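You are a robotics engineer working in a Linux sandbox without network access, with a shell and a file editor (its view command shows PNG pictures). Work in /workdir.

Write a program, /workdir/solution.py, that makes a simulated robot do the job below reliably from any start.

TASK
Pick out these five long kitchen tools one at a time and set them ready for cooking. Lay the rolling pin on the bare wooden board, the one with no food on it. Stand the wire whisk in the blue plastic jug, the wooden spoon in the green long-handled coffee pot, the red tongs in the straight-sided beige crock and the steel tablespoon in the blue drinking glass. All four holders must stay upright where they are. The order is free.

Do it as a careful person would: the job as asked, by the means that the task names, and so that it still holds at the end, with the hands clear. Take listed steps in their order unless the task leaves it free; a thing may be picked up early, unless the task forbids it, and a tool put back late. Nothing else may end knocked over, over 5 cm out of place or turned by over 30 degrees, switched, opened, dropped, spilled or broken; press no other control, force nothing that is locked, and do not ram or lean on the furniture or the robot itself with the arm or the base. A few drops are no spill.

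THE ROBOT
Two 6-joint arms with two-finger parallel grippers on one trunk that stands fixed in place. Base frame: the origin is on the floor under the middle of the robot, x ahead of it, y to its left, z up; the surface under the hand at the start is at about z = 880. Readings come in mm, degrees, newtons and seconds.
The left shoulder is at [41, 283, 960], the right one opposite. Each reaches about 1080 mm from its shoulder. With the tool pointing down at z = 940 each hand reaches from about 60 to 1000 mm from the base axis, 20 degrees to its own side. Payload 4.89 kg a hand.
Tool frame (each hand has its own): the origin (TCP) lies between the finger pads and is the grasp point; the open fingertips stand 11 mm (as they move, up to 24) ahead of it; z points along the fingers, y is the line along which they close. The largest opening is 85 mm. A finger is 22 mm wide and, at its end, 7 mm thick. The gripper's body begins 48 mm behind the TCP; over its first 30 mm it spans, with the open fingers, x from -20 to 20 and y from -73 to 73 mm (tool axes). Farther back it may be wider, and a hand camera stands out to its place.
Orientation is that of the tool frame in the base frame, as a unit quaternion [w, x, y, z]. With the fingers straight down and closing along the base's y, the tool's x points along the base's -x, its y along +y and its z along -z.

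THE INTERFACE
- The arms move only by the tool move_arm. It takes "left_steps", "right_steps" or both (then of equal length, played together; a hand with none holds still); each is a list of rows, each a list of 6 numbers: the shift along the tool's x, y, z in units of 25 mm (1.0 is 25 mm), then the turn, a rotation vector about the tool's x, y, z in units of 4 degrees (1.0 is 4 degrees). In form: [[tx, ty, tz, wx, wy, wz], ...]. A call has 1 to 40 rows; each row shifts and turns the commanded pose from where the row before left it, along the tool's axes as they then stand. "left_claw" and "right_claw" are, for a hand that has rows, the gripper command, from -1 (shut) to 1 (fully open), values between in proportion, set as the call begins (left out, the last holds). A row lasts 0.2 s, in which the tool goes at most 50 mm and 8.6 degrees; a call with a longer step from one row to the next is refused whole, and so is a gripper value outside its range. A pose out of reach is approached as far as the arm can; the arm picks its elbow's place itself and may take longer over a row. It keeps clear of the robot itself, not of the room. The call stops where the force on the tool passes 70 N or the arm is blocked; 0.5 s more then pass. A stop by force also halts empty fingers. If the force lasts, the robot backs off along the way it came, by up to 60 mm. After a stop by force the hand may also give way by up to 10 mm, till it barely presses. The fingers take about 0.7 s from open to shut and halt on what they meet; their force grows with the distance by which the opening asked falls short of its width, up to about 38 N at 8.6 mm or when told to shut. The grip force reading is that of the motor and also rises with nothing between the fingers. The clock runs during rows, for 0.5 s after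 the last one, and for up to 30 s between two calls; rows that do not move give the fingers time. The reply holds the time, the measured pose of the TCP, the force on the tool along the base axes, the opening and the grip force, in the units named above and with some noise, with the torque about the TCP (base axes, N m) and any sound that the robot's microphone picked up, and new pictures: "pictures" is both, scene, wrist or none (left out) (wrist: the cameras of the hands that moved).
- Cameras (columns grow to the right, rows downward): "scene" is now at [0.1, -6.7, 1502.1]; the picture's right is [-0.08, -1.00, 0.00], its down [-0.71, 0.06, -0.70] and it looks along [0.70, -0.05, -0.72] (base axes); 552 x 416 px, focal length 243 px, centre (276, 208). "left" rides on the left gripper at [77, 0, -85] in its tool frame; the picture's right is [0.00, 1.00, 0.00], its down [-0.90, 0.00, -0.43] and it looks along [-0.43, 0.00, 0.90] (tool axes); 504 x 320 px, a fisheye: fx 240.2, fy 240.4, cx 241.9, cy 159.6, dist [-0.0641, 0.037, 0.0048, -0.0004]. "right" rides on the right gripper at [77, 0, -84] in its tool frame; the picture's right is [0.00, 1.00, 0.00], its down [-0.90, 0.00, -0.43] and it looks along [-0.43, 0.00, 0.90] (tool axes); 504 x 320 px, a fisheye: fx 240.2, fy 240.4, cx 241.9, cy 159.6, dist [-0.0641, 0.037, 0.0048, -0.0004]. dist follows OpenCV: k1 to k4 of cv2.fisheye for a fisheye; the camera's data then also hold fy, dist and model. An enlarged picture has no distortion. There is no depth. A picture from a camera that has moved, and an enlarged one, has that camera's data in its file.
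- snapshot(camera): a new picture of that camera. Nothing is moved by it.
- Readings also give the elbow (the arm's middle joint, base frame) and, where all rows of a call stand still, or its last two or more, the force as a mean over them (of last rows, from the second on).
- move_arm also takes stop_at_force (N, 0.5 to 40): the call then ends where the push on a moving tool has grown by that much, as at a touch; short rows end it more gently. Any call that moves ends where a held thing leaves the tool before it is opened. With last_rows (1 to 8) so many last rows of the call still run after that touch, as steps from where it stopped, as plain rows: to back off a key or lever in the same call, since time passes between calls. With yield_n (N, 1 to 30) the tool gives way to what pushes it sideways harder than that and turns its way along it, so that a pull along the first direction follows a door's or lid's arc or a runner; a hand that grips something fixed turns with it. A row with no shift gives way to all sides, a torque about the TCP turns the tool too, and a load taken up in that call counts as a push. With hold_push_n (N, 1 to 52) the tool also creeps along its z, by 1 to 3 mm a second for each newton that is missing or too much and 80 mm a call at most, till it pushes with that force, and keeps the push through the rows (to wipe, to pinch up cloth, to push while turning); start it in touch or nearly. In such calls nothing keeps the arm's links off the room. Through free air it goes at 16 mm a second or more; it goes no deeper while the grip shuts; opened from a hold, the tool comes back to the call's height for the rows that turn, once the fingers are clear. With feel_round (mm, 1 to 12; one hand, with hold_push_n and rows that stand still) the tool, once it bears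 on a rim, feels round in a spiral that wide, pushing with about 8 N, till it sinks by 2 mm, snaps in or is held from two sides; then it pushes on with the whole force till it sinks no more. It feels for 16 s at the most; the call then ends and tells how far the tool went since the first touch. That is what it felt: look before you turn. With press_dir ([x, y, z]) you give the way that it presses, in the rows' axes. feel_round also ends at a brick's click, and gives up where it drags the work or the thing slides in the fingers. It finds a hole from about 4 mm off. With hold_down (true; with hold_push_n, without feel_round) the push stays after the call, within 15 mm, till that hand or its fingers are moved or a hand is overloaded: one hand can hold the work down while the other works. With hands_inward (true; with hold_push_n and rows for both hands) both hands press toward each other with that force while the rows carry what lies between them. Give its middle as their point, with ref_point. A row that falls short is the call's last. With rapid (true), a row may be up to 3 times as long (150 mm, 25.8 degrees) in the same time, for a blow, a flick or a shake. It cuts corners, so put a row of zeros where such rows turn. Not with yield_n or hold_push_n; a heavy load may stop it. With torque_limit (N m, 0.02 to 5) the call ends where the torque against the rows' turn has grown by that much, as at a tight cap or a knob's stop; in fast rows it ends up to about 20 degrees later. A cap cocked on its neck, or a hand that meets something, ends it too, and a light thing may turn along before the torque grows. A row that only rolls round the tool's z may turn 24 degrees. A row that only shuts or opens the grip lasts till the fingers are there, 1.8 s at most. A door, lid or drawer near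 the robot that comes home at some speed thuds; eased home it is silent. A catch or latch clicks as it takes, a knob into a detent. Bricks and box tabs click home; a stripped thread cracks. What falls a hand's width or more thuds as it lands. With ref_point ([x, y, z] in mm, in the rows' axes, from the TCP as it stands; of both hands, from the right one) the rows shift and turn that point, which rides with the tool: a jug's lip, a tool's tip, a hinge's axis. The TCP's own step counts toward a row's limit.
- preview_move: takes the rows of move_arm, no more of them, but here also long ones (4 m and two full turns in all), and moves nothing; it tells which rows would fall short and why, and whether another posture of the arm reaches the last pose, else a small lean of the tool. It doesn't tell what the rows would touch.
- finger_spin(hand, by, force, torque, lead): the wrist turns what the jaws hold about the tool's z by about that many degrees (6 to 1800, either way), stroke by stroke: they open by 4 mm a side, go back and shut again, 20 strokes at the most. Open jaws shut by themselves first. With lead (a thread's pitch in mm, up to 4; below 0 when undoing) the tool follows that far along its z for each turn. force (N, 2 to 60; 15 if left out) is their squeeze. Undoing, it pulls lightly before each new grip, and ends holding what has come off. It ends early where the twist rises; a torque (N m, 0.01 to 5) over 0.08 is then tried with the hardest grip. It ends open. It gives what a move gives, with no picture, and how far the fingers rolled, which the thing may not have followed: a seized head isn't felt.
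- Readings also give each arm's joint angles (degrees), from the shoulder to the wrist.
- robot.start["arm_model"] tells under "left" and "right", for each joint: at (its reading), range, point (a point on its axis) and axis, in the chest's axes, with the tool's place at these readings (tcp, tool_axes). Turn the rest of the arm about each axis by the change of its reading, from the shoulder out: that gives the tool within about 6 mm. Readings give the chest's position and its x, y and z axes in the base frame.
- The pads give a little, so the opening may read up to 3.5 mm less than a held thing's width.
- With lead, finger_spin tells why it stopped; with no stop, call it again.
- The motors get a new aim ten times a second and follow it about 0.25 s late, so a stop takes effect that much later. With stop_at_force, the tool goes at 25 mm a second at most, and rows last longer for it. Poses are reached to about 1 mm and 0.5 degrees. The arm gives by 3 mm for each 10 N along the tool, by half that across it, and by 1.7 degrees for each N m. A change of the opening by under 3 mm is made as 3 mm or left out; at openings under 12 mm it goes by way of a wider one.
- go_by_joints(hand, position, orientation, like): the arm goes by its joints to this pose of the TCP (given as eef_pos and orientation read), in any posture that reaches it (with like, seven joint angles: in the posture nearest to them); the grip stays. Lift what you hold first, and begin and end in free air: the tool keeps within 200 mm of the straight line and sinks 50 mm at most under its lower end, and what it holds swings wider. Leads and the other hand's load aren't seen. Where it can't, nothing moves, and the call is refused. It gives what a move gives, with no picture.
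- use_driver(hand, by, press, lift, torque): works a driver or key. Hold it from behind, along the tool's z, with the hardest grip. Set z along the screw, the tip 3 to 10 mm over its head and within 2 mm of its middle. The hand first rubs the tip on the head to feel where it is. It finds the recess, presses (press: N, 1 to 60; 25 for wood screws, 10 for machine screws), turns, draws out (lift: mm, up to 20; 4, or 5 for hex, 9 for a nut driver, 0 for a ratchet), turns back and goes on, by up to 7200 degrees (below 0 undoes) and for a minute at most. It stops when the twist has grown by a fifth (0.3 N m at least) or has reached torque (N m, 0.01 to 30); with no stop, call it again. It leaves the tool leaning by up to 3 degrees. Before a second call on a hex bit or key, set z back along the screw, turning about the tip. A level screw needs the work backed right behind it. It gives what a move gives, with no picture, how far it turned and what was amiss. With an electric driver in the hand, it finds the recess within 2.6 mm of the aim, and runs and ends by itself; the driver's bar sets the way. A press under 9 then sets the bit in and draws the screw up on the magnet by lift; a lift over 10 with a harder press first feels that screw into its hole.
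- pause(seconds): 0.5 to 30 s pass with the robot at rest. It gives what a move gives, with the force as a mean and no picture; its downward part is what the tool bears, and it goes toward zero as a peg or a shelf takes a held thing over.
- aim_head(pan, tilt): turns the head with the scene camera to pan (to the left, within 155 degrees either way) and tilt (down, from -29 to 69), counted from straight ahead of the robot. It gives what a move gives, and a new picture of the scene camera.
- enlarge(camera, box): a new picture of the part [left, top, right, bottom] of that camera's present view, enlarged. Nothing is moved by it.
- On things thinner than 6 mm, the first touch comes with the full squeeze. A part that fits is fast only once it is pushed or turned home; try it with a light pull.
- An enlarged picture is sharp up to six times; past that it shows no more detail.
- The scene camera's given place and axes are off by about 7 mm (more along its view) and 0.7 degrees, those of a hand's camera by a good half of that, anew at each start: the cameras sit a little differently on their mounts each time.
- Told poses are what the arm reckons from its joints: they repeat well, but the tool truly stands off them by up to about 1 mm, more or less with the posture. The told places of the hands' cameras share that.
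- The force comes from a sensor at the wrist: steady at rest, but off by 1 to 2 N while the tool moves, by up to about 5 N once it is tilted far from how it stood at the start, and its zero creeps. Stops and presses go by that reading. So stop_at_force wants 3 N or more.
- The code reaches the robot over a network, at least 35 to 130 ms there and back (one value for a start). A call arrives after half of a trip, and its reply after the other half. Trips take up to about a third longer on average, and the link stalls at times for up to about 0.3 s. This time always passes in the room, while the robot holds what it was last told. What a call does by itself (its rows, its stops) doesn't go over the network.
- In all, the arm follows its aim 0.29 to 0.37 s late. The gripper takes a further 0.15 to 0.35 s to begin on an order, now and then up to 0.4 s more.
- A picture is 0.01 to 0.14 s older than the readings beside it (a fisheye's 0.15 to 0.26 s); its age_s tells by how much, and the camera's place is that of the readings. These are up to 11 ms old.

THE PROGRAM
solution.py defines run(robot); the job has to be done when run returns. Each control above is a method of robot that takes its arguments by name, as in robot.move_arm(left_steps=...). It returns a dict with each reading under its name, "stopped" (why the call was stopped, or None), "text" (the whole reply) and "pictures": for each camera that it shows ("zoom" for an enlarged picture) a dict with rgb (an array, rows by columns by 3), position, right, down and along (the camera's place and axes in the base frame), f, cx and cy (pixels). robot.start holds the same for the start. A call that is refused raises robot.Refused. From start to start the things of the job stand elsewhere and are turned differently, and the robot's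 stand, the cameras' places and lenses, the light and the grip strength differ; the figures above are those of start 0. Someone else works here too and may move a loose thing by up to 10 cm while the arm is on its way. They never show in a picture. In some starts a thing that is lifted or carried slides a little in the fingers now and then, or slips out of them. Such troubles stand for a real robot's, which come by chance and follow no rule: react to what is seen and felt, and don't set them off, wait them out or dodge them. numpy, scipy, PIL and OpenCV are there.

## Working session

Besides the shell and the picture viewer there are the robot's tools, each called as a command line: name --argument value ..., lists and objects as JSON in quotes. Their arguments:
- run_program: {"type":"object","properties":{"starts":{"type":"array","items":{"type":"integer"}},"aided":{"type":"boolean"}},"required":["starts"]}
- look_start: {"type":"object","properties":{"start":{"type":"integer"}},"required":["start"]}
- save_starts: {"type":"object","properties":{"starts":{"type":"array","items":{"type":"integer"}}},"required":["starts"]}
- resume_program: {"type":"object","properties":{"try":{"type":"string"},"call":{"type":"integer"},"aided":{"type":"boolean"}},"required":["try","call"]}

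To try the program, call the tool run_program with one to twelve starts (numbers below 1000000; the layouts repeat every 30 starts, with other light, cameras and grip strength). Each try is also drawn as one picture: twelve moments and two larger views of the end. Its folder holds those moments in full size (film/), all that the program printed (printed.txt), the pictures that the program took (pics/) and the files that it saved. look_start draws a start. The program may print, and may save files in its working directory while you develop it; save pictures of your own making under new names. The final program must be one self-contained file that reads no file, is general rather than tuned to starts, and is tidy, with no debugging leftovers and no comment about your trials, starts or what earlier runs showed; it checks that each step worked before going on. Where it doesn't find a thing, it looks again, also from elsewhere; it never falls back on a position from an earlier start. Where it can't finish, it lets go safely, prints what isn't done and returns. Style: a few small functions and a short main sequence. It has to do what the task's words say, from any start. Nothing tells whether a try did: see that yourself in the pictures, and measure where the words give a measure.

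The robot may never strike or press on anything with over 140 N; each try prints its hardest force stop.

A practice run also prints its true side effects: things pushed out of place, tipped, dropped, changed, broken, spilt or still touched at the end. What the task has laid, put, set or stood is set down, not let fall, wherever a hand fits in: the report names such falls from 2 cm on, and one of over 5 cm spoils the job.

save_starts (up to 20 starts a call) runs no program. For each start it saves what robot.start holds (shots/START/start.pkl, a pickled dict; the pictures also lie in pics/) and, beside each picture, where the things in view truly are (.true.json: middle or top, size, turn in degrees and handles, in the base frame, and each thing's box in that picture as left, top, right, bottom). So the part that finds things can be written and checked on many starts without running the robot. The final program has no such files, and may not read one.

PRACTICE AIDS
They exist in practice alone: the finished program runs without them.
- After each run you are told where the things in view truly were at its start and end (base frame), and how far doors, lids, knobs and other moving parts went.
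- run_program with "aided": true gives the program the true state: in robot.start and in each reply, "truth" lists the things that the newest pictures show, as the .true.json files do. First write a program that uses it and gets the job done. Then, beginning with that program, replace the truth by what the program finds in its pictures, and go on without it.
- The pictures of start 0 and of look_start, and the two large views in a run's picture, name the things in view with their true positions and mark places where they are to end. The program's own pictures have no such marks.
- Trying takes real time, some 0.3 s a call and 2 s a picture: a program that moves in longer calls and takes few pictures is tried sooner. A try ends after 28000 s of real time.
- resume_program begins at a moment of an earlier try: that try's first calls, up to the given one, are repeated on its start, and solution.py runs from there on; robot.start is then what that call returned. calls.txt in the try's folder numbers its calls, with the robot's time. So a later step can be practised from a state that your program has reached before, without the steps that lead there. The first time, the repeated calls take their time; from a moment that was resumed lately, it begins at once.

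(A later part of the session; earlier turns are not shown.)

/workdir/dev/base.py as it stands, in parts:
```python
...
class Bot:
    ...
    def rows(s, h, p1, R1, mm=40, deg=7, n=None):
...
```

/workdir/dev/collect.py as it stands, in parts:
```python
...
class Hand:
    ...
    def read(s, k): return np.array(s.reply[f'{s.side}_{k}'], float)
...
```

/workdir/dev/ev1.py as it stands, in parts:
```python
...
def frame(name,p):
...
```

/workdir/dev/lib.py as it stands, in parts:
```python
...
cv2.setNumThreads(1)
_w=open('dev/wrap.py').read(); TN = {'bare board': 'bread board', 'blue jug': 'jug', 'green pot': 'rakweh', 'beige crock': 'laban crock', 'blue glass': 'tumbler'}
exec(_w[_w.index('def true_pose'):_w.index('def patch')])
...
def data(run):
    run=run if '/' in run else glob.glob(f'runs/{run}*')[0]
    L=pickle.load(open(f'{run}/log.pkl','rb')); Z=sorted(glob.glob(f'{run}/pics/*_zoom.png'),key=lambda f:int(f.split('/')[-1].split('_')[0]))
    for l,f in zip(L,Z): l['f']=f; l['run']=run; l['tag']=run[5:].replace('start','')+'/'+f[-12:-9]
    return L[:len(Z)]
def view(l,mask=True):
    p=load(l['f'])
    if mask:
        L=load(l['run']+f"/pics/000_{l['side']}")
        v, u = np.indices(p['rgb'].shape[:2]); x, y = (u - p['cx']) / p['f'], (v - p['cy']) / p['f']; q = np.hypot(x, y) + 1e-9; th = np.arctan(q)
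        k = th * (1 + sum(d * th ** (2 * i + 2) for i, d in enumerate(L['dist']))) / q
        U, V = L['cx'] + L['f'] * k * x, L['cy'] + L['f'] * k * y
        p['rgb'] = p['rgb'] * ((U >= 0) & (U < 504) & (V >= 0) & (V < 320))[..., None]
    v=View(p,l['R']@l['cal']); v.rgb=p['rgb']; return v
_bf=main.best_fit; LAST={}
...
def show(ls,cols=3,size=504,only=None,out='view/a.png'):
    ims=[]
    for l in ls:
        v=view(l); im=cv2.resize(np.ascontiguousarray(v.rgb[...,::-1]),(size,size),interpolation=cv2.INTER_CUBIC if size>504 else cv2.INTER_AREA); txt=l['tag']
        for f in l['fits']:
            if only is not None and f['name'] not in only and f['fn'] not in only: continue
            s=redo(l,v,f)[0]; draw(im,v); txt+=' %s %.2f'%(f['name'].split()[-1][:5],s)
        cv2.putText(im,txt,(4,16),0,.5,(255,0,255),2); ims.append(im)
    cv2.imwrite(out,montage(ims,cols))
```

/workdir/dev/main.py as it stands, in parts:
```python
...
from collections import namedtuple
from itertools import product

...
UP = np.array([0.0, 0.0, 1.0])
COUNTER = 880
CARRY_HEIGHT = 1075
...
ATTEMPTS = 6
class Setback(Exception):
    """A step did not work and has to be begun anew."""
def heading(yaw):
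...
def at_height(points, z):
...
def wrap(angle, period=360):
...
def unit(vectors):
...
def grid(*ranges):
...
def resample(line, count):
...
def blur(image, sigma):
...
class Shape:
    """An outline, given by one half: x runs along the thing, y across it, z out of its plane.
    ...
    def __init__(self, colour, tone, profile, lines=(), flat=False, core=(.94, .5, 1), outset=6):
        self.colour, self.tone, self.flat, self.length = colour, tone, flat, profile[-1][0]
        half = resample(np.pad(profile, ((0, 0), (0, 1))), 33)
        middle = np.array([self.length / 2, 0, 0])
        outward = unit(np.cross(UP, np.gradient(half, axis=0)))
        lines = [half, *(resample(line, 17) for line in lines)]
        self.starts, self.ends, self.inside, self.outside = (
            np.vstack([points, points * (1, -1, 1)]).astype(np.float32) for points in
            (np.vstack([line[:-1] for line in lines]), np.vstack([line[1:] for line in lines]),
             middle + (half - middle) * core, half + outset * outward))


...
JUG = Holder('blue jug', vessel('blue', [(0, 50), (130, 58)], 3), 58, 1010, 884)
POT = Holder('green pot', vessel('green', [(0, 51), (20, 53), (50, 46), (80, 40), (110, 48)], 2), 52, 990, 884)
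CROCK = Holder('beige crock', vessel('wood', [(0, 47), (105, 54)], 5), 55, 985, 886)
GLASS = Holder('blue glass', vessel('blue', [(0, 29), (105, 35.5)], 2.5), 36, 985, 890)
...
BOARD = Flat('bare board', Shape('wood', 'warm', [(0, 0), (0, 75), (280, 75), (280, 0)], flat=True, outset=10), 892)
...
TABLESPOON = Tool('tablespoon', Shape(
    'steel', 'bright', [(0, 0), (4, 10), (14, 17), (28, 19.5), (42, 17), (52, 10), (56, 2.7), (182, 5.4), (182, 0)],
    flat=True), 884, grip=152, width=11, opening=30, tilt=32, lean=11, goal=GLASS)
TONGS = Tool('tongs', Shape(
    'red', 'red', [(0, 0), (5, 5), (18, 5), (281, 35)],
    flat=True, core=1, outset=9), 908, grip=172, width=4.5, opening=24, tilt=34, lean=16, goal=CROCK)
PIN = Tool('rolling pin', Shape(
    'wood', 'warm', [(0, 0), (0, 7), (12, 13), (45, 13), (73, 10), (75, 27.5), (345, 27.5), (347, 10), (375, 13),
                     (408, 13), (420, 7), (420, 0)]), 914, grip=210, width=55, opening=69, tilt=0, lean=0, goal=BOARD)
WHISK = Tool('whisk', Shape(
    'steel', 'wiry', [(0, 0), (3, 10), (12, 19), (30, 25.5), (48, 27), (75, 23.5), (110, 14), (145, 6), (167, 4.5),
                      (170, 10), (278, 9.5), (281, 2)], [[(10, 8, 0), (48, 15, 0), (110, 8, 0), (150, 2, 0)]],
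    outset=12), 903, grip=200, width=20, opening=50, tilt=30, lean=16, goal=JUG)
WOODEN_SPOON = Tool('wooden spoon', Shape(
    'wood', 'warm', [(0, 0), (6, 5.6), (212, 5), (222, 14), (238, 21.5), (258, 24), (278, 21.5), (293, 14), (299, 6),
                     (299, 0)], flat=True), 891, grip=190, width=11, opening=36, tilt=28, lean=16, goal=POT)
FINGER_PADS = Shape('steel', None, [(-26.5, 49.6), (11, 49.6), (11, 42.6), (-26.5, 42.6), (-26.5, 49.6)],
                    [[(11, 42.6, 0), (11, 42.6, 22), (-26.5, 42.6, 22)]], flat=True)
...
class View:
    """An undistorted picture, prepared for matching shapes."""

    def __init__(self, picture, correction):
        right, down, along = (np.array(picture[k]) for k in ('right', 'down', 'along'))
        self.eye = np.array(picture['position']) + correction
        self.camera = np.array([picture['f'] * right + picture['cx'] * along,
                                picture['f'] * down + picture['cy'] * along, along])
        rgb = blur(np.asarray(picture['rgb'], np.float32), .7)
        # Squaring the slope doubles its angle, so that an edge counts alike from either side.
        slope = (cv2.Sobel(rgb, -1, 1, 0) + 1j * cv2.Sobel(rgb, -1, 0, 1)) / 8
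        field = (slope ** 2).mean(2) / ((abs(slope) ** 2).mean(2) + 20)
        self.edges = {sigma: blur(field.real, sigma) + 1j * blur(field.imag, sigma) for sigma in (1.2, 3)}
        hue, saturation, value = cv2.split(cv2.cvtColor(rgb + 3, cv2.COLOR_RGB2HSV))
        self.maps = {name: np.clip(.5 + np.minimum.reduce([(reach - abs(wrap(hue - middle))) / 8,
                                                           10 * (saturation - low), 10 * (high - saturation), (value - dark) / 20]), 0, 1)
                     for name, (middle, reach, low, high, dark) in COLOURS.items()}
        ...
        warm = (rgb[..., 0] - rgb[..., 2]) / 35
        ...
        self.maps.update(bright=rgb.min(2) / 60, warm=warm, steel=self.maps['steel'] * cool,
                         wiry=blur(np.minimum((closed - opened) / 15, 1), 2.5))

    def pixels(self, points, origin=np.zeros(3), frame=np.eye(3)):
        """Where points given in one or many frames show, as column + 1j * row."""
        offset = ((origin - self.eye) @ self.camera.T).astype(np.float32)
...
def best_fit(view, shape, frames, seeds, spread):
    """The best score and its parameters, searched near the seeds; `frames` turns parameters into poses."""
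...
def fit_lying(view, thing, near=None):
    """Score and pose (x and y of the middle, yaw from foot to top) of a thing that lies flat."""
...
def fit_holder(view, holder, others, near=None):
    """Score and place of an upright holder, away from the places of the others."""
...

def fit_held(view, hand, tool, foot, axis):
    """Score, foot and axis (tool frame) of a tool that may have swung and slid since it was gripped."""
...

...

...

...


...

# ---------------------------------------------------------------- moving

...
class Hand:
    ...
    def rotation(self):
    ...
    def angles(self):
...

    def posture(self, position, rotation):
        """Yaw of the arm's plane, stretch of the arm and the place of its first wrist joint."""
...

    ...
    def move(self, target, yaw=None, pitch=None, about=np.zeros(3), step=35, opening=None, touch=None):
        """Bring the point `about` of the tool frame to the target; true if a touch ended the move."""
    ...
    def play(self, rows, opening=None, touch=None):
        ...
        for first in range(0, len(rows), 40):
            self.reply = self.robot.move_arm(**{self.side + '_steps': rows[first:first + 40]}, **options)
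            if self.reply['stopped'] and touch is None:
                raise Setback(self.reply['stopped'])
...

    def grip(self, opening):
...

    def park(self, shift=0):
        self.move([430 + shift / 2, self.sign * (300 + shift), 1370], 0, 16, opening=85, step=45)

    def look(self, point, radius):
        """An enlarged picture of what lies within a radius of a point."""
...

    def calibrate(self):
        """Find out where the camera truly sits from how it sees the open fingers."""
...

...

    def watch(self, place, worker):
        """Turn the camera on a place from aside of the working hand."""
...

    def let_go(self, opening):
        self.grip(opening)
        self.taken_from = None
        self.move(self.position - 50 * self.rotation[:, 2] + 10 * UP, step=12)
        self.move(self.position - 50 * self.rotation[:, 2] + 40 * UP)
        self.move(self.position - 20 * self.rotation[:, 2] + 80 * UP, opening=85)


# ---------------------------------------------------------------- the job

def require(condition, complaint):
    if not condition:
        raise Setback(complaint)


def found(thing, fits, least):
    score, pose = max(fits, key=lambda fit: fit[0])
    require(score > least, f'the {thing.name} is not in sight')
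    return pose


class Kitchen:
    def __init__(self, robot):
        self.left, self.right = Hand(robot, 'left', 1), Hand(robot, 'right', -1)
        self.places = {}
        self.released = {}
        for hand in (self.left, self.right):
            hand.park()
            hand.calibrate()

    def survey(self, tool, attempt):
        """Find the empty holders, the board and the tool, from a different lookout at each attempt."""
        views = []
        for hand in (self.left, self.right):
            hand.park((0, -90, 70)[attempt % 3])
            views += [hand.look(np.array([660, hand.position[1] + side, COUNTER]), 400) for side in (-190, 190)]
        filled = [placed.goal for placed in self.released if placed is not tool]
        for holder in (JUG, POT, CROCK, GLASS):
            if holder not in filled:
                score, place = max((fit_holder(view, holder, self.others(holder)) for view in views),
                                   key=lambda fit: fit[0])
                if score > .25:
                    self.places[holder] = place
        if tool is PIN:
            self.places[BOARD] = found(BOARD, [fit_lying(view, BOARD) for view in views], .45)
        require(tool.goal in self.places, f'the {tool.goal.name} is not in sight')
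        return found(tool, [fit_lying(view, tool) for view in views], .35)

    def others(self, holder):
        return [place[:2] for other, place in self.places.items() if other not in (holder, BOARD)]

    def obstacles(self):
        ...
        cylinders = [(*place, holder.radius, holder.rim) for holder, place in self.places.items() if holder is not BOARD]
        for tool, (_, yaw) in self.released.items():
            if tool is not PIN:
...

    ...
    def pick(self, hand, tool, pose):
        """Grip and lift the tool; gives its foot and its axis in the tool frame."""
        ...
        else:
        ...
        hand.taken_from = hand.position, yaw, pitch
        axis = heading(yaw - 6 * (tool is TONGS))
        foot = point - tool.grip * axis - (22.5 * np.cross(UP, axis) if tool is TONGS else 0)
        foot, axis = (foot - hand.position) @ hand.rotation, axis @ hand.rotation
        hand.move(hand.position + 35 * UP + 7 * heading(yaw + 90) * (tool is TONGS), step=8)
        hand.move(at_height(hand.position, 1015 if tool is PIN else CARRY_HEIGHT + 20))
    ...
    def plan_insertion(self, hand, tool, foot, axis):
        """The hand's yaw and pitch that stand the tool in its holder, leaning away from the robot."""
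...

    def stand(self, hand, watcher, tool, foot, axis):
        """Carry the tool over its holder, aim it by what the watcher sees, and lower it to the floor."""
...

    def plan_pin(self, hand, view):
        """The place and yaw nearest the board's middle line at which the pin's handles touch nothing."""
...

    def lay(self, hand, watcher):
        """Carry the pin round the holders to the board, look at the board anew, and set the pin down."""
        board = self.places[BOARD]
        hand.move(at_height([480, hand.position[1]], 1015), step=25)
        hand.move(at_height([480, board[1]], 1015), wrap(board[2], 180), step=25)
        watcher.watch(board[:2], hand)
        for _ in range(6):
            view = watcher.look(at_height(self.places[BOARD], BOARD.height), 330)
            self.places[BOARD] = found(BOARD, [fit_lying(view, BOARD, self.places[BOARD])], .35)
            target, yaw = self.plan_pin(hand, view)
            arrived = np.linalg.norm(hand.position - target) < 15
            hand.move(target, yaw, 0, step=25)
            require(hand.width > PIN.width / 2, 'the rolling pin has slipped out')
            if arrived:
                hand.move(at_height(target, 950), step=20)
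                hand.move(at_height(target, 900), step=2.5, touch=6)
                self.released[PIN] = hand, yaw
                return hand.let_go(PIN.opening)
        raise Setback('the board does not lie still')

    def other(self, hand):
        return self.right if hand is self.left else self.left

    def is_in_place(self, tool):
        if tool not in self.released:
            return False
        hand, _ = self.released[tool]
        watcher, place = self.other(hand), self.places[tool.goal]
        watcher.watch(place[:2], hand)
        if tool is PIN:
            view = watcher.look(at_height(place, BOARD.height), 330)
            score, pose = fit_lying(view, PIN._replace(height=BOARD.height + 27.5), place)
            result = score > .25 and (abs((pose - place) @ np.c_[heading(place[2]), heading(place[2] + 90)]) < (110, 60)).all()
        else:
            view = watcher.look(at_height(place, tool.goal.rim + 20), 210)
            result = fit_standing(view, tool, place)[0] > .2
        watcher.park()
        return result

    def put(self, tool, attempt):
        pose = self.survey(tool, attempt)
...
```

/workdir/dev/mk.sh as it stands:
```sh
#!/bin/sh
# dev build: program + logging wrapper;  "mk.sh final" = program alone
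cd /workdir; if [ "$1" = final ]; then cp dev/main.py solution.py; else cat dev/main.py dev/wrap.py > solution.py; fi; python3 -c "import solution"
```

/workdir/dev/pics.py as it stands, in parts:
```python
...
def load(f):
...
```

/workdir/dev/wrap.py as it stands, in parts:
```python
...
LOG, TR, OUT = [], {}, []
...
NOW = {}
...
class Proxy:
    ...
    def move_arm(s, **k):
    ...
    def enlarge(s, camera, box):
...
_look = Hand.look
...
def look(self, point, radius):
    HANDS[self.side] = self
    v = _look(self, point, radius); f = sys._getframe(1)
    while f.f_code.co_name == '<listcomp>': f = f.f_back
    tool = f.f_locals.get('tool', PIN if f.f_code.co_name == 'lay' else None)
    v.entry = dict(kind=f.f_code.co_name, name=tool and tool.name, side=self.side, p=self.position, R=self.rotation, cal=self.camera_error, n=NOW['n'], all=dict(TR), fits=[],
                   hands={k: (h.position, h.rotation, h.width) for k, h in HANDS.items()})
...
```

View /workdir/view/a.png

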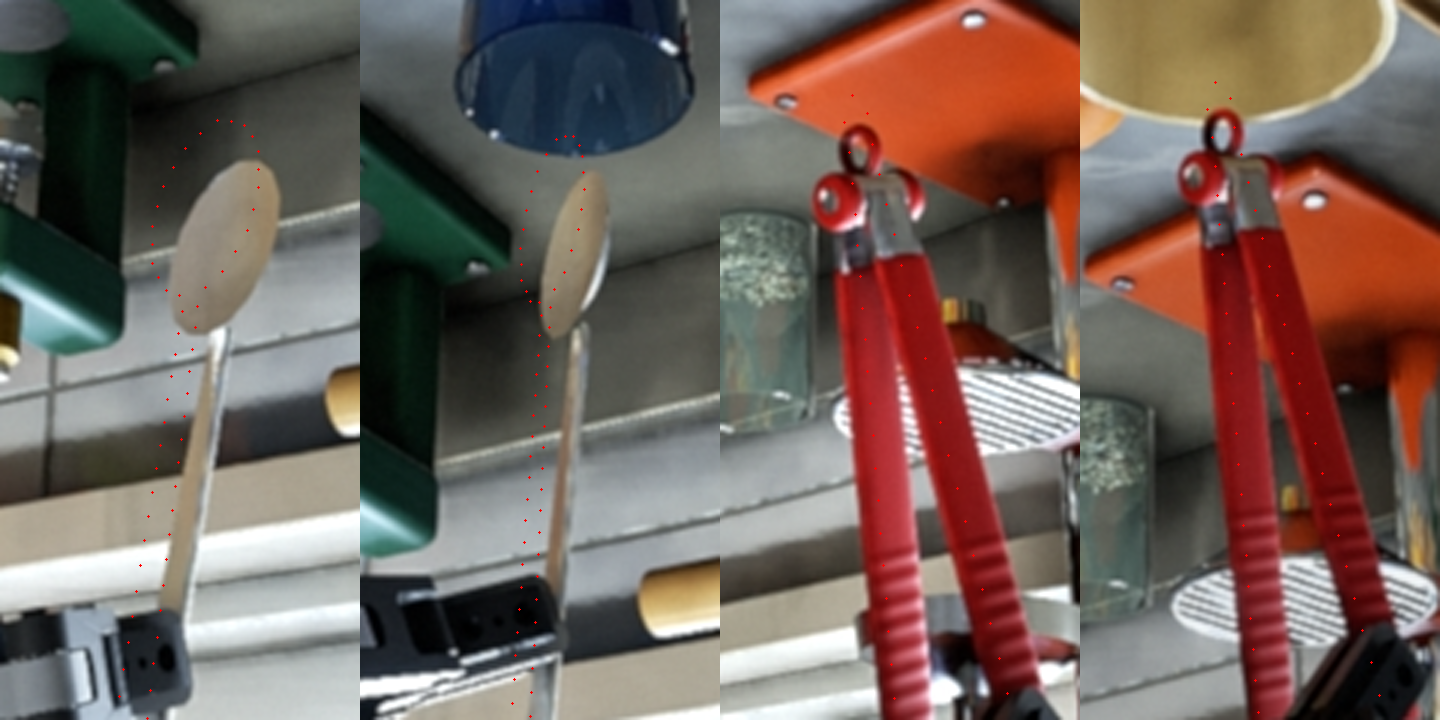

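```bash
cd /workdir; cp dev/main.py dev/main_v1.py; cat > /tmp/edit.py <<'E'
import re
s=open('dev/main.py').read()
def rep(a,b,n=1):
    global s
    assert s.count(a)==n,(a,s.count(a)); s=s.replace(a,b)
def between(a,b,new):
    global s
    i=s.index(a); j=s.index(b,i) if b else len(s); s=s[:i]+new+s[j:]

rep("""        self.colour, self.tone, self.flat, self.length = colour, tone, flat, profile[-1][0]
        half = resample(np.pad(profile, ((0, 0), (0, 1))), 33)
        middle = np.array([self.length / 2, 0, 0])
""","""        self.colour, self.tone, self.profile, self.flat, self.length = colour, tone, profile, flat, profile[-1][0]
        half = resample(np.pad(profile, ((0, 0), (0, 1))), 33)
        middle = np.array([(profile[0][0] + self.length) / 2, 0, 0])
""")
rep("""FINGER_PADS = Shape(""","""TONGS_ARM = [(0, 0), (4, 7), (16, 7), (22, 9), (281, 9)]
FINGER_PADS = Shape(""")
rep("""    def __init__(self, picture, correction):
""","""    def __init__(self, picture, correction, background=None):
""")
rep("""        rgb = blur(np.asarray(picture['rgb'], np.float32), .7)
""","""        self.rgb = rgb = blur(np.asarray(picture['rgb'], np.float32), .7)
""")
rep("""                         wiry=blur(np.minimum((closed - opened) / 15, 1), 2.5))
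""","""                         wiry=blur(np.minimum((closed - opened) / 15, 1), 2.5))
        if background:
            self.maps['new'] = blur(np.clip(abs(rgb - background.rgb).max(2) / 20 - .3, 0, 1), 1)
""")
between("def fit_held(","# ---------------------------------------------------------------- moving",'''def stretch(tool, start, stop, flat):
    """A stretch of the tool's outline, to be matched with what is new in a picture."""
    profile = resample(TONGS_ARM if tool is TONGS else tool.shape.profile, 200)
    return Shape('new', 'new', profile[(start <= profile[:, 0]) & (profile[:, 0] <= stop)], flat=flat, outset=7)


def fit_held(view, hand, tool, foot, axis):
    """Score, foot and axis (tool frame) of a tool that may have swung, slid and shifted since it was gripped."""
    def changed(changes):
        axes = Rotation.from_euler('y', changes[:, :1], degrees=True).apply(axis)
        shifts = changes[:, 2:] * np.cross(axis, (0, 1, 0))
        return foot + tool.grip * (axis - axes) - changes[:, 1:2] * axes + shifts, axes

    def frames(changes):
        feet, axes = (vectors @ hand.rotation.T for vectors in changed(changes))
        return hand.position + feet, axes, hand.rotation[:, 1]

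    shape = stretch(tool, 0, tool.grip - 25, flat=tool is TABLESPOON)
    seeds = grid(np.arange(-25, 26), np.arange(-24, 25, 4), np.arange(-15, 16, 3))
    score, change = best_fit(view, shape, frames, seeds, (1, 3, 2))
    return (score, *(vectors[0] for vectors in changed(change[None])))


def fit_standing(view, tool, place):
    """Score and pose (foot, crossing of the rim's plane, roll) of a tool that stands out of its holder."""
    holder = tool.goal

    def frames(poses):
        within = holder.radius / np.maximum(holder.radius, np.hypot(poses[:, 0:4:2], poses[:, 1:4:2]))
        feet = at_height(place + poses[:, :2] * within[:, :1], holder.floor)
        axes = unit(at_height(place + poses[:, 2:4] * within[:, 1:], holder.rim) - feet)
        return feet, axes, unit(np.cross(axes, heading(poses[:, 4])))

    shape = stretch(tool, 1.15 * (holder.rim - holder.floor), tool.shape.length, flat=True)
    way, lean, roll = grid(np.arange(0, 360, 4), np.arange(.1, 1, .1), np.arange(0, 180, 30)).T
    crossings = holder.radius * lean[:, None] * heading(way)[:, :2]
    return best_fit(view, shape, frames, np.c_[-.8 * crossings, crossings, roll], (4, 4, 3, 3, 12))


''')
between("    def park(self","    def calibrate(",'''    def park(self, y=480):
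        self.move([430, self.sign * y, 1370], 0, 16, opening=85, step=45)

    def look(self, point, radius, background=None):
        """An enlarged picture of what lies within a radius of a point ahead of the camera."""
        ray = self.camera_axes @ ((point - self.position) @ self.rotation - self.camera_place)
        height, focal, column = len(self.lens['rgb']), self.lens['f'], round(self.lens['cx'])
        half = round(min(height / 2, focal * np.arctan(radius / np.linalg.norm(ray))))
        row = round(np.clip(self.lens['cy'] + focal * np.arctan2(ray[1], ray[2]), half, height - half))
        reply = self.robot.enlarge(camera=self.side, box=[column - half, row - half, column + half, row + half])
        return View(reply['pictures']['zoom'], self.rotation @ self.camera_error, background)

''')
between("    def watch(self","    def let_go(",'''    def watch(self, point, radius, yaw):
        """Face a point from aside of a hand that works toward `yaw`; gives a function that takes views of it."""
        x, y, _ = point - 380 * heading(yaw - 55 * self.sign)
        spot = np.array([max(x, 500), self.sign * max(self.sign * y, -30), 1300])
        way = point - spot
        self.move(spot, np.degrees(np.arctan2(way[1], way[0])),
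                  np.degrees(np.arctan2(np.hypot(*way[:2]), -way[2])) - 15, step=45)
        return partial(self.look, point, radius, self.look(point, radius))

''')
rep("from itertools import product","from functools import partial\nfrom itertools import product")
rep("""            self.reply = self.robot.move_arm(**{self.side + '_steps': rows[first:first + 40]}, **options)
""","""            self.reply = self.robot.move_arm(**{self.side + '_steps': rows[first:first + 40]}, **options)
""")
between("    def let_go(","# ---------------------------------------------------------------- the job",'''    def let_go(self, opening):
        self.grip(opening)
        self.taken_from = None
        self.move(self.position - 50 * self.rotation[:, 2] + 10 * UP, step=12)
        self.move(self.position - 50 * self.rotation[:, 2] + 40 * UP)
        self.move(self.position - 20 * self.rotation[:, 2] + 80 * UP, opening=85)

    def clear(self):
        """Put back what the hand still holds, and withdraw it."""
        if self.taken_from:
            self.grip(0)
        if self.taken_from and self.width > 2:
            position, yaw, pitch = self.taken_from
            if np.linalg.norm(self.position - position) > 60:
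                self.move(self.position + 130 * UP)
                self.move(at_height(position, 1200), yaw, pitch)
                self.move(position + 60 * UP)
            self.move(position, step=3, touch=5)
        if self.width < 80:
            self.let_go(self.width + 15)
        self.move(at_height(self.position, max(self.position[2], 1200)))
        self.park()


''')
between("    def survey(self","    def others(",'''    def survey(self, tool, attempt):
        """Find the empty holders, the board and the tool, from other lookouts at each attempt."""
        views = []
        for hand, y in product(self.hands, (130, 480)):
            hand.park(y + (0, -70, 70)[attempt % 3])
            views.append(hand.look(at_height([640, hand.position[1]], COUNTER), 315))
        filled = [placed.goal for placed in self.released if placed is not tool]
        for holder in (JUG, POT, CROCK, GLASS):
            if holder not in filled:
                score, place = max((fit_holder(view, holder, self.others(holder)) for view in views),
                                   key=lambda fit: fit[0])
                if score > .25:
                    self.places[holder] = place
        if tool is PIN:
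            self.places[BOARD] = found(BOARD, [fit_lying(view, BOARD) for view in views], .45)
        require(tool.goal in self.places, f'the {tool.goal.name} is not in sight')
        return found(tool, [fit_lying(view, tool) for view in views], .35)

''')
rep("""        self.left, self.right = Hand(robot, 'left', 1), Hand(robot, 'right', -1)
""","""        self.hands = Hand(robot, 'left', 1), Hand(robot, 'right', -1)
""")
rep("for hand in (self.left, self.right):\n            hand.park()","for hand in self.hands:\n            hand.park()")
rep("for tool, (_, yaw) in self.released.items():","for tool, yaw in self.released.items():")
rep("""        axis = heading(yaw - 6 * (tool is TONGS))
        foot = point - tool.grip * axis - (22.5 * np.cross(UP, axis) if tool is TONGS else 0)
        foot, axis = (foot - hand.position) @ hand.rotation, axis @ hand.rotation
""","""        foot, axis = np.array([point - tool.grip * heading(yaw) - hand.position, heading(yaw)]) @ hand.rotation
""")
between("    def stand(self","    def plan_pin(",'''    def locate(self, holder, view):
        self.places[holder] = found(holder, [fit_holder(view, holder, self.others(holder), self.places[holder])], .2)
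        return self.places[holder]

    def aim(self, hand, tool, gripped, look):
        """Move the tool until its foot is seen just over the middle of the holder; gives the foot."""
        holder, (foot, axis) = tool.goal, gripped
        for _ in range(6):
            yaw, pitch = self.plan_insertion(hand, tool, foot, axis)
            place = self.places[holder]
            if np.hypot(*(hand.reach(foot)[:2] - place)) > 40:
                hand.move(at_height(hand.reach(foot), CARRY_HEIGHT), about=foot)
                hand.move(at_height(place, CARRY_HEIGHT), yaw, pitch, about=foot)
            hand.move(at_height(place, holder.rim + 35), yaw, pitch, about=foot, step=20)
            require(hand.width > tool.width / 2, f'the {tool.name} has slipped out')
            view = look()
            score, *held = fit_held(view, hand, tool, *gripped)
            foot, axis = held if score > .2 else (foot, axis)
            if np.hypot(*(hand.reach(foot)[:2] - self.locate(holder, view))) < 10:
                return foot
        raise Setback(f'the {tool.name} does not come to rest over the {holder.name}')

    def stand(self, hand, watcher, tool, gripped):
        """Carry the tool to its holder, lower it to the holder's floor and let it go."""
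        holder, foot = tool.goal, gripped[0]
        yaw, pitch = self.plan_insertion(hand, tool, *gripped)
        hand.move(at_height(hand.position - (50, 0, 0), CARRY_HEIGHT + foot[2]), yaw, 0)
        hand.move(at_height(self.places[holder], CARRY_HEIGHT) - 100 * heading(yaw), yaw, pitch, about=foot)
        look = watcher.watch(at_height(self.places[holder], holder.rim + 40), 210, yaw)
        for _ in range(3):
            foot = self.aim(hand, tool, gripped, look)
            place = self.places[holder]
            hand.move(at_height(place, holder.rim + 25), about=foot, touch=4)
            if not hand.move(at_height(place, holder.floor + 20), about=foot, step=5, touch=4):
                hand.move(hand.position - 45 * UP, step=1.6, touch=3)
            if hand.reach(foot)[2] < holder.floor + 40 and np.hypot(*(self.locate(holder, look()) - place)) < 25:
                self.released[tool] = hand.angles[0]
                hand.let_go(tool.opening)
                return require(fit_standing(look(), tool, place)[0] > .2, f'it is not seen in the {holder.name}')
            hand.move(at_height(hand.reach(foot), CARRY_HEIGHT), about=foot, step=15)
        raise Setback(f'the {tool.name} does not go into the {holder.name}')

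''')
rep("""    def posture(self, position, rotation):""","""    def reach(self, point):
        \"\"\"Where a point of the tool frame is in the base frame.\"\"\"
        return self.position + self.rotation @ point

    def posture(self, position, rotation):""")
between("    def lay(self",None,'''    def lay(self, hand, watcher):
        """Carry the pin round the holders to the board, look at the board anew, and set the pin down."""
        board = self.places[BOARD]
        hand.move(at_height([480, hand.position[1]], 1015), step=25)
        hand.move(at_height([480, board[1]], 1015), wrap(board[2], 180), step=25)
        look = watcher.watch(at_height(board, 930), 280, 0)
        for _ in range(6):
            view = look()
            board = self.places[BOARD] = found(BOARD, [fit_lying(view, BOARD, board)], .35)
            target, yaw = self.plan_pin(hand, view)
            arrived = np.linalg.norm(hand.position - target) < 15
            hand.move(target, yaw, 0, step=25)
            require(hand.width > PIN.width / 2, 'the rolling pin has slipped out')
            if arrived:
                hand.move(at_height(target, 950), step=20)
                hand.move(at_height(target, 900), step=2.5, touch=6)
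                hand.let_go(PIN.opening)
                pose = found(PIN, [fit_lying(look(), PIN._replace(height=BOARD.height + 27.5), board)], .25)
                offset = (pose - board) @ np.c_[heading(board[2]), heading(board[2] + 90)]
                return require((abs(offset) < (115, 65)).all(), 'it has rolled off the board')
        raise Setback('the board does not lie still')

    def put(self, tool, attempt):
        pose = self.survey(tool, attempt)
        hand, watcher = self.hands if pose[1] + self.places[tool.goal][1] > 0 else self.hands[::-1]
        gripped = self.pick(hand, tool, pose)
        if tool is PIN:
            self.lay(hand, watcher)
        else:
            self.stand(hand, watcher, tool, gripped)

    def clear(self):
        """Withdraw both hands, an empty one first; true if that worked."""
        for hand in 3 * sorted(self.hands, key=lambda hand: hand.width < 80):
            try:
                hand.clear()
            except Setback as setback:
                print(f'{hand.side} hand: {setback}')

    def finish(self, tool):
        for attempt in range(ATTEMPTS):
            try:
                self.put(tool, attempt)
                return True
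            except Setback as setback:
                print(f'{tool.name}: {setback}')
            finally:
                self.clear()
        return False


def run(robot):
    kitchen = Kitchen(robot)
    undone = [tool for tool in (TABLESPOON, TONGS, PIN, WHISK, WOODEN_SPOON) if not kitchen.finish(tool)]
    for tool in undone:
        print(f'Not done: the {tool.name} is not seen at the {tool.goal.name}.')
    if not undone:
        print('All five tools are in their places.')
''')
rep('''        """Withdraw both hands, an empty one first; true if that worked."""
        for hand in 3 * sorted(self.hands, key=lambda hand: hand.width < 80):
            try:
                hand.clear()
            except Setback as setback:
                print(f'{hand.side} hand: {setback}')
''','''        """Withdraw both hands, an empty one first."""
        for hand in sorted(self.hands, key=lambda hand: hand.width < 80):
            for _ in range(3):
                try:
                    hand.clear()
                    break
                except Setback as setback:
                    print(f'{hand.side} hand: {setback}')
''')
open('dev/main.py','w').write(s)

w=open('dev/wrap.py').read()
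w=w.replace("def look(self, point, radius):","def look(self, point, radius, background=None):").replace("v = _look(self, point, radius); f","v = _look(self, point, radius, background); f")
w=w.replace("n=NOW['n'], all=dict(TR), fits=[],","n=NOW['n'], all=dict(TR), fits=[], bg=background and background.entry['n'],")
open('dev/wrap.py','w').write(w)
l=open('dev/lib.py').read()
l=l.replace("    for l,f in zip(L,Z): l['f']=f;","    N={l['n']:l for l in L}\n    for l in L: l['bgl']=N.get(l.get('bg'))\n    for l,f in zip(L,Z): l['f']=f;")
l=l.replace("v=View(p,l['R']@l['cal']); v.rgb=p['rgb']; return v","v=View(p,l['R']@l['cal'],l.get('bgl') and view(l['bgl'])); v.raw=p['rgb']; return v").replace("v.rgb[...,::-1]","v.raw[...,::-1]")
l=l.replace("L=pickle.load(open(f'{run}/log.pkl','rb'));","L=pickle.load(open(f'{run}/log.pkl','rb')); [l.setdefault('n',i) for i,l in enumerate(L)];")
open('dev/lib.py','w').write(l)
E
python3 /tmp/edit.py && sh dev/mk.sh && echo built; python3 - <<'E'
import json,glob
for i in range(30):
    T={t['name']:t for f in glob.glob(f'/workdir/shots/{i}/pics/*.true.json') for t in (lambda j:j if isinstance(j,list) else j.get('things',j))(json.load(open(f)))}
    g=lambda n,k='centre':[int(x) for x in T[n].get(k,T[n].get('top'))[:2]] if n in T else None
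    print(i,'spoon',g('tablespoon'),int(T['tablespoon']['yaw']-90),'glass',g('tumbler','top'),'crock',g('laban crock','top'),'jug',g('jug','top'),'pot',g('rakweh','top'),'board',g('bread board'),int(T['bread board']['yaw']))
E
```

```text
built
0 spoon [567, -279] 23 glass [964, 49] crock [800, -180] jug [690, 370] pot [514, 540] board [547, -506] -76
1 spoon [578, -240] 0 glass [1011, 52] crock [850, -230] jug [740, 320] pot None board [630, -350] -180
2 spoon [606, -223] -175 glass [986, -12] crock [850, -230] jug [740, 320] pot [529, 496] board [646, -430] -108
3 spoon [584, -275] 0 glass [906, -69] crock [816, -300] jug [690, 270] pot [540, 270] board [544, -523] -77
4 spoon [534, -275] 0 glass [880, -9] crock [750, -280] jug [636, 327] pot [490, 270] board [489, -469] -104
5 spoon [532, -274] -155 glass [937, 38] crock [800, -230] jug [690, 320] pot [492, 518] board [587, -527] -81
6 spoon [554, -279] -170 glass [1020, -60] crock [850, -280] jug [740, 270] pot [607, 378] board [630, -400] 180
7 spoon [534, -225] 0 glass [911, -13] crock [750, -230] jug [631, 366] pot [480, 367] board [566, -405] -84
8 spoon [574, -308] -209 glass [986, 8] crock [850, -230] jug [740, 320] pot [590, 320] board [646, -541] 86
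9 spoon [584, -225] 0 glass [962, 33] crock [800, -230] jug [690, 320] pot [515, 445] board [529, -538] 89
10 spoon [584, -175] 0 glass [928, 58] crock [800, -180] jug [690, 370] pot None board [580, -300] -180
11 spoon [584, -275] 0 glass [949, -51] crock [800, -280] jug [690, 270] pot [540, 270] board [581, -484] -83
12 spoon [634, -175] 0 glass [1018, 82] crock [850, -180] jug [733, 389] pot [586, 418] board [570, -357] -92
13 spoon [534, -225] 0 glass [907, -19] crock [750, -230] jug [640, 320] pot None board [530, -350] 180
14 spoon [524, -281] -112 glass [910, -2] crock [800, -230] jug [690, 320] pot [540, 320] board [608, -544] 89
15 spoon [634, -225] 0 glass [979, 19] crock [850, -230] jug [740, 320] pot [560, 317] board [630, -350] 180
16 spoon [726, -266] -81 glass [998, 37] crock [850, -180] jug [735, 395] pot [590, 370] board [599, -461] 90
17 spoon [584, -225] 0 glass [961, 47] crock [800, -230] jug [689, 420] pot [540, 320] board [560, -535] -118
18 spoon [573, -218] -155 glass [855, 19] crock [750, -180] jug [630, 411] pot [460, 502] board [536, -480] 108
19 spoon [623, -174] 8 glass [969, 101] crock [850, -180] jug [720, 408] pot [590, 370] board [598, -375] 54
20 spoon [584, -225] 0 glass [939, -25] crock [800, -230] jug [676, 395] pot [515, 428] board [570, -467] 113
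21 spoon [517, -261] -183 glass [943, 41] crock [800, -230] jug [690, 320] pot [540, 320] board [547, -476] -67
22 spoon [534, -275] 0 glass [896, -55] crock [750, -280] jug [640, 270] pot [490, 270] board [530, -400] 180
23 spoon [634, -225] 0 glass [952, -28] crock [850, -230] jug [740, 320] pot [561, 437] board [630, -350] -180
24 spoon [473, -347] 75 glass [913, -58] crock [800, -280] jug [664, 258] pot [540, 270] board [614, -512] 95
25 spoon [584, -225] 0 glass [910, 65] crock [800, -230] jug [687, 434] pot [540, 320] board [525, -440] -79
26 spoon [534, -275] 0 glass [894, -7] crock [750, -280] jug [640, 270] pot [490, 270] board [529, -618] 78
27 spoon [529, -262] 6 glass [949, -19] crock [800, -230] jug [671, 441] pot [485, 314] board [590, -486] 108
28 spoon [634, -175] 0 glass [952, 55] crock [850, -180] jug [740, 370] pot [590, 370] board [619, -372] -122
29 spoon [550, -227] -184 glass [912, -33] crock [800, -230] jug [690, 320] pot [540, 320] board [557, -463] 137
```

run_program --starts '[91,92,114,108]' --aided true

```text
start 91: the program ran to its end; ended at 424 s after 199 calls; force stops 0; side effects: none; picture: runs/016_start91/film.png
truly, at the start (base frame, mm): rolling pin middle [665.0, 20.0, 915.0], turned 180.0 degrees; bread board middle [630.0, -350.0, 886.0], turned 180.0 degrees; tablespoon middle [578.0, -240.0, 883.0], turned 90.0 degrees; tumbler top [1011.0, 52.0, 890.0], turned -106.0 degrees; tongs middle [704.0, -66.0, 904.0], turned 177.0 degrees; laban crock top [850.0, -230.0, 886.0], turned 90.0 degrees; whisk middle [708.0, 101.0, 911.0], turned -1.0 degrees; jug top [740.0, 320.0, 884.0], turned 90.0 degrees; wooden spoon middle [700.0, -49.0, 892.0], turned -179.0 degrees; rakweh top [572.0, 488.0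, 884.0], turned -102.0 degrees; measuring jug middle [740.0, 345.0, 945.0], turned 90.0 degrees; coffee pot middle [558.0, 421.0, 955.0], turned -102.0 degrees; round baking tray middle [700.0, 20.0, 894.0], turned 90.0 degrees; yoghurt crock middle [850.0, -230.0, 933.0], turned 90.0 degrees; dough ball middle [870.0, 275.0, 909.0], turned 90.0 degrees; orange half middle [823.0, -375.0, 915.0], turned 90.0 degrees
truly, at the end (base frame, mm): rolling pin middle [555.0, -340.0, 920.0], turned 167.0 degrees; bread board middle [630.0, -350.0, 886.0], turned -180.0 degrees; tablespoon middle [1021.0, 33.0, 971.0], turned 117.0 degrees; tumbler top [1011.0, 52.0, 890.0], turned -106.0 degrees; tongs middle [900.0, -223.0, 1005.0], turned -15.0 degrees; laban crock top [850.0, -230.0, 886.0], turned 90.0 degrees; whisk middle [777.0, 319.0, 1008.0], turned -177.0 degrees; jug top [743.0, 317.0, 884.0], turned 94.0 degrees; wooden spoon middle [615.0, 505.0, 1006.0], turned 24.0 degrees; rakweh top [572.0, 488.0, 884.0], turned -102.0 degrees
truly, parts that move: coffee mill crank turns from 0 (shut) to 360 (open) degrees: 0 at the start, 0 to 0 on the way, 0 at the end; nutcracker crank turns from 0 (shut) to 1080 (open) degrees: 0 at the start, 0 to 0 on the way, 0 at the end; nutcracker ram slides from 0 (shut) to 31 (open) mm: 0 at the start, 0 to 0 on the way, 0 at the end; citrus press ram slides from 0 (shut) to 75 (open) mm: -0 at the start, -0 to -0 on the way, -0 at the end; dough press lever turns from 0 (shut) to 85 (open) degrees: -0 at the start, -0 to -0 on the way, -0 at the end
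All five tools are in their places.

start 92: the program ran to its end; ended at 430 s after 198 calls; force stops 0; side effects: none; picture: runs/016_start92/film.png
truly, at the start (base frame, mm): rolling pin middle [665.0, 20.0, 915.0], turned 180.0 degrees; bread board middle [646.0, -430.0, 886.0], turned -108.0 degrees; tablespoon middle [606.0, -223.0, 883.0], turned -85.0 degrees; tumbler top [986.0, -12.0, 890.0], turned -158.0 degrees; tongs middle [704.0, -66.0, 905.0], turned 177.0 degrees; laban crock top [850.0, -230.0, 886.0], turned 90.0 degrees; whisk middle [700.0, 95.0, 911.0], turned 180.0 degrees; jug top [740.0, 320.0, 884.0], turned 90.0 degrees; wooden spoon middle [700.0, -49.0, 892.0], turned -179.0 degrees; rakweh top [529.0, 496.0, 884.0], turned 0.0 degrees; measuring jug middle [740.0, 345.0, 945.0], turned 90.0 degrees; coffee pot middle [598.0, 496.0, 955.0], turned 0.0 degrees; round baking tray middle [700.0, 20.0, 894.0], turned 90.0 degrees; yoghurt crock middle [850.0, -230.0, 933.0], turned 90.0 degrees
truly, at the end (base frame, mm): rolling pin middle [648.0, -426.0, 920.0], turned -108.0 degrees; bread board middle [646.0, -430.0, 886.0], turned -108.0 degrees; tablespoon middle [971.0, 2.0, 971.0], turned 103.0 degrees; tumbler top [986.0, -12.0, 890.0], turned -158.0 degrees; tongs middle [899.0, -238.0, 1005.0], turned -27.0 degrees; laban crock top [850.0, -230.0, 886.0], turned 90.0 degrees; whisk middle [775.0, 315.0, 1007.0], turned 175.0 degrees; jug top [740.0, 320.0, 884.0], turned 90.0 degrees; wooden spoon middle [570.0, 516.0, 1005.0], turned 30.0 degrees; rakweh top [529.0, 496.0, 884.0], turned 0.0 degrees
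truly, parts that move: coffee mill crank turns from 0 (shut) to 360 (open) degrees: 0 at the start, 0 to 0 on the way, 0 at the end; nutcracker crank turns from 0 (shut) to 1080 (open) degrees: 0 at the start, 0 to 0 on the way, 0 at the end; nutcracker ram slides from 0 (shut) to 31 (open) mm: 0 at the start, 0 to 0 on the way, 0 at the end; citrus press ram slides from 0 (shut) to 75 (open) mm: -0 at the start, -0 to -0 on the way, -0 at the end; dough press lever turns from 0 (shut) to 85 (open) degrees: -0 at the start, -0 to -0 on the way, -0 at the end
All five tools are in their places.

start 114: the program ran to its end; ended at 463 s after 225 calls; force stops 0; side effects: none; picture: runs/016_start114/film.png
truly, at the start (base frame, mm): rolling pin middle [615.0, -30.0, 915.0], turned 180.0 degrees; bread board middle [614.0, -512.0, 886.0], turned 95.0 degrees; tablespoon middle [473.0, -347.0, 883.0], turned 165.0 degrees; tumbler top [913.0, -58.0, 890.0], turned -113.0 degrees; tongs middle [654.0, -116.0, 905.0], turned 177.0 degrees; laban crock top [800.0, -280.0, 886.0], turned 90.0 degrees; whisk middle [650.0, 45.0, 911.0], turned 180.0 degrees; jug top [664.0, 258.0, 884.0], turned 91.0 degrees; wooden spoon middle [650.0, -99.0, 892.0], turned -179.0 degrees; rakweh top [540.0, 270.0, 884.0], turned 90.0 degrees; coffee pot middle [540.0, 339.0, 955.0], turned 90.0 degrees; measuring jug middle [664.0, 283.0, 945.0], turned 91.0 degrees; round baking tray middle [650.0, -30.0, 894.0], turned 90.0 degrees; yoghurt crock middle [800.0, -280.0, 933.0], turned 90.0 degrees; orange half middle [773.0, -425.0, 915.0], turned 90.0 degrees; lemon half middle [773.0, -520.0, 911.0], turned 90.0 degrees
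truly, at the end (base frame, mm): rolling pin middle [616.0, -516.0, 920.0], turned 95.0 degrees; bread board middle [614.0, -512.0, 886.0], turned 95.0 degrees; tablespoon middle [940.0, -54.0, 977.0], turned 103.0 degrees; tumbler top [913.0, -58.0, 890.0], turned -113.0 degrees; tongs middle [848.0, -296.0, 1005.0], turned -38.0 degrees; laban crock top [800.0, -280.0, 886.0], turned 91.0 degrees; whisk middle [698.0, 260.0, 1008.0], turned 179.0 degrees; jug top [664.0, 258.0, 884.0], turned 91.0 degrees; wooden spoon middle [586.0, 268.0, 1005.0], turned 0.0 degrees; rakweh top [540.0, 270.0, 884.0], turned 90.0 degrees
truly, parts that move: coffee mill crank turns from 0 (shut) to 360 (open) degrees: 0 at the start, 0 to 0 on the way, 0 at the end; nutcracker crank turns from 0 (shut) to 1080 (open) degrees: 0 at the start, 0 to 0 on the way, 0 at the end; nutcracker ram slides from 0 (shut) to 31 (open) mm: 0 at the start, 0 to 0 on the way, 0 at the end; citrus press ram slides from 0 (shut) to 75 (open) mm: -0 at the start, -0 to -0 on the way, -0 at the end
 207.6 #101 stop stopped in row 5 (right hand): the held thing left the tool; the commanded pose is now the measured one
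rolling pin: stopped in row 5 (right hand): the held thing left the tool; the commanded pose is now the measured one
All five tools are in their places.

start 108: the program ran to its end; ended at 652 s after 317 calls; force stops 0; side effects: none; picture: runs/016_start108/film.png
truly, at the start (base frame, mm): rolling pin middle [565.0, 70.0, 915.0], turned 180.0 degrees; bread board middle [536.0, -480.0, 886.0], turned 108.0 degrees; tablespoon middle [573.0, -218.0, 883.0], turned -65.0 degrees; tumbler top [855.0, 19.0, 890.0], turned -91.0 degrees; tongs middle [604.0, -16.0, 905.0], turned 177.0 degrees; laban crock top [750.0, -180.0, 886.0], turned 90.0 degrees; whisk middle [600.0, 145.0, 911.0], turned 180.0 degrees; jug top [630.0, 411.0, 884.0], turned -83.0 degrees; wooden spoon middle [600.0, 1.0, 892.0], turned -179.0 degrees; orange half middle [723.0, -325.0, 915.0], turned 90.0 degrees; yoghurt crock middle [750.0, -180.0, 933.0], turned 90.0 degrees; lemon half middle [723.0, -420.0, 911.0], turned 90.0 degrees; orange half middle [817.0, -325.0, 915.0], turned 90.0 degrees; fruit board middle [770.0, -420.0, 888.0], turned -90.0 degrees; lemon half middle [817.0, -420.0, 911.0], turned 90.0 degrees; pomegranate half middle [723.0, -515.0, 916.0], turned 90.0 degrees
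truly, at the end (base frame, mm): rolling pin middle [536.0, -482.0, 920.0], turned 108.0 degrees; bread board middle [536.0, -480.0, 886.0], turned 108.0 degrees; tablespoon middle [873.0, 27.0, 969.0], turned 105.0 degrees; tumbler top [855.0, 19.0, 890.0], turned -91.0 degrees; tongs middle [800.0, -174.0, 1004.0], turned -13.0 degrees; laban crock top [750.0, -180.0, 886.0], turned 90.0 degrees; whisk middle [665.0, 412.0, 1007.0], turned -177.0 degrees; jug top [630.0, 412.0, 884.0], turned -83.0 degrees; wooden spoon middle [500.0, 525.0, 1005.0], turned 30.0 degrees; rakweh top [460.0, 502.0, 884.0], turned 95.0 degrees; coffee pot middle [453.0, 570.0, 955.0], turned 95.0 degrees
truly, parts that move: nutcracker crank turns from 0 (shut) to 1080 (open) degrees: 0 at the start, 0 to 0 on the way, 0 at the end; coffee mill crank turns from 0 (shut) to 360 (open) degrees: 0 at the start, 0 to 0 on the way, 0 at the end; nutcracker ram slides from 0 (shut) to 31 (open) mm: 0 at the start, 0 to 0 on the way, 0 at the end; citrus press ram slides from 0 (shut) to 75 (open) mm: -0 at the start, -0 to -0 on the way, -0 at the end; top table linen drawer slides from 0 (shut) to 580 (open) mm: 0 at the start, 0 to 0 on the way, 0 at the end; dough press lever turns from 0 (shut) to 85 (open) degrees: -0 at the start, -0 to -0 on the way, -0 at the end; dough press ram slides from 0 (shut) to 86 (open) mm: -0 at the start, -0 to -0 on the way, -0 at the end
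 137.4 #64 stop stopped in row 6 (right hand): the held thing left the tool; the commanded pose is now the measured one
tongs: stopped in row 6 (right hand): the held thing left the tool; the commanded pose is now the measured one
rolling pin: the board does not lie still
whisk: the fingers missed the whisk
All five tools are in their places.
```

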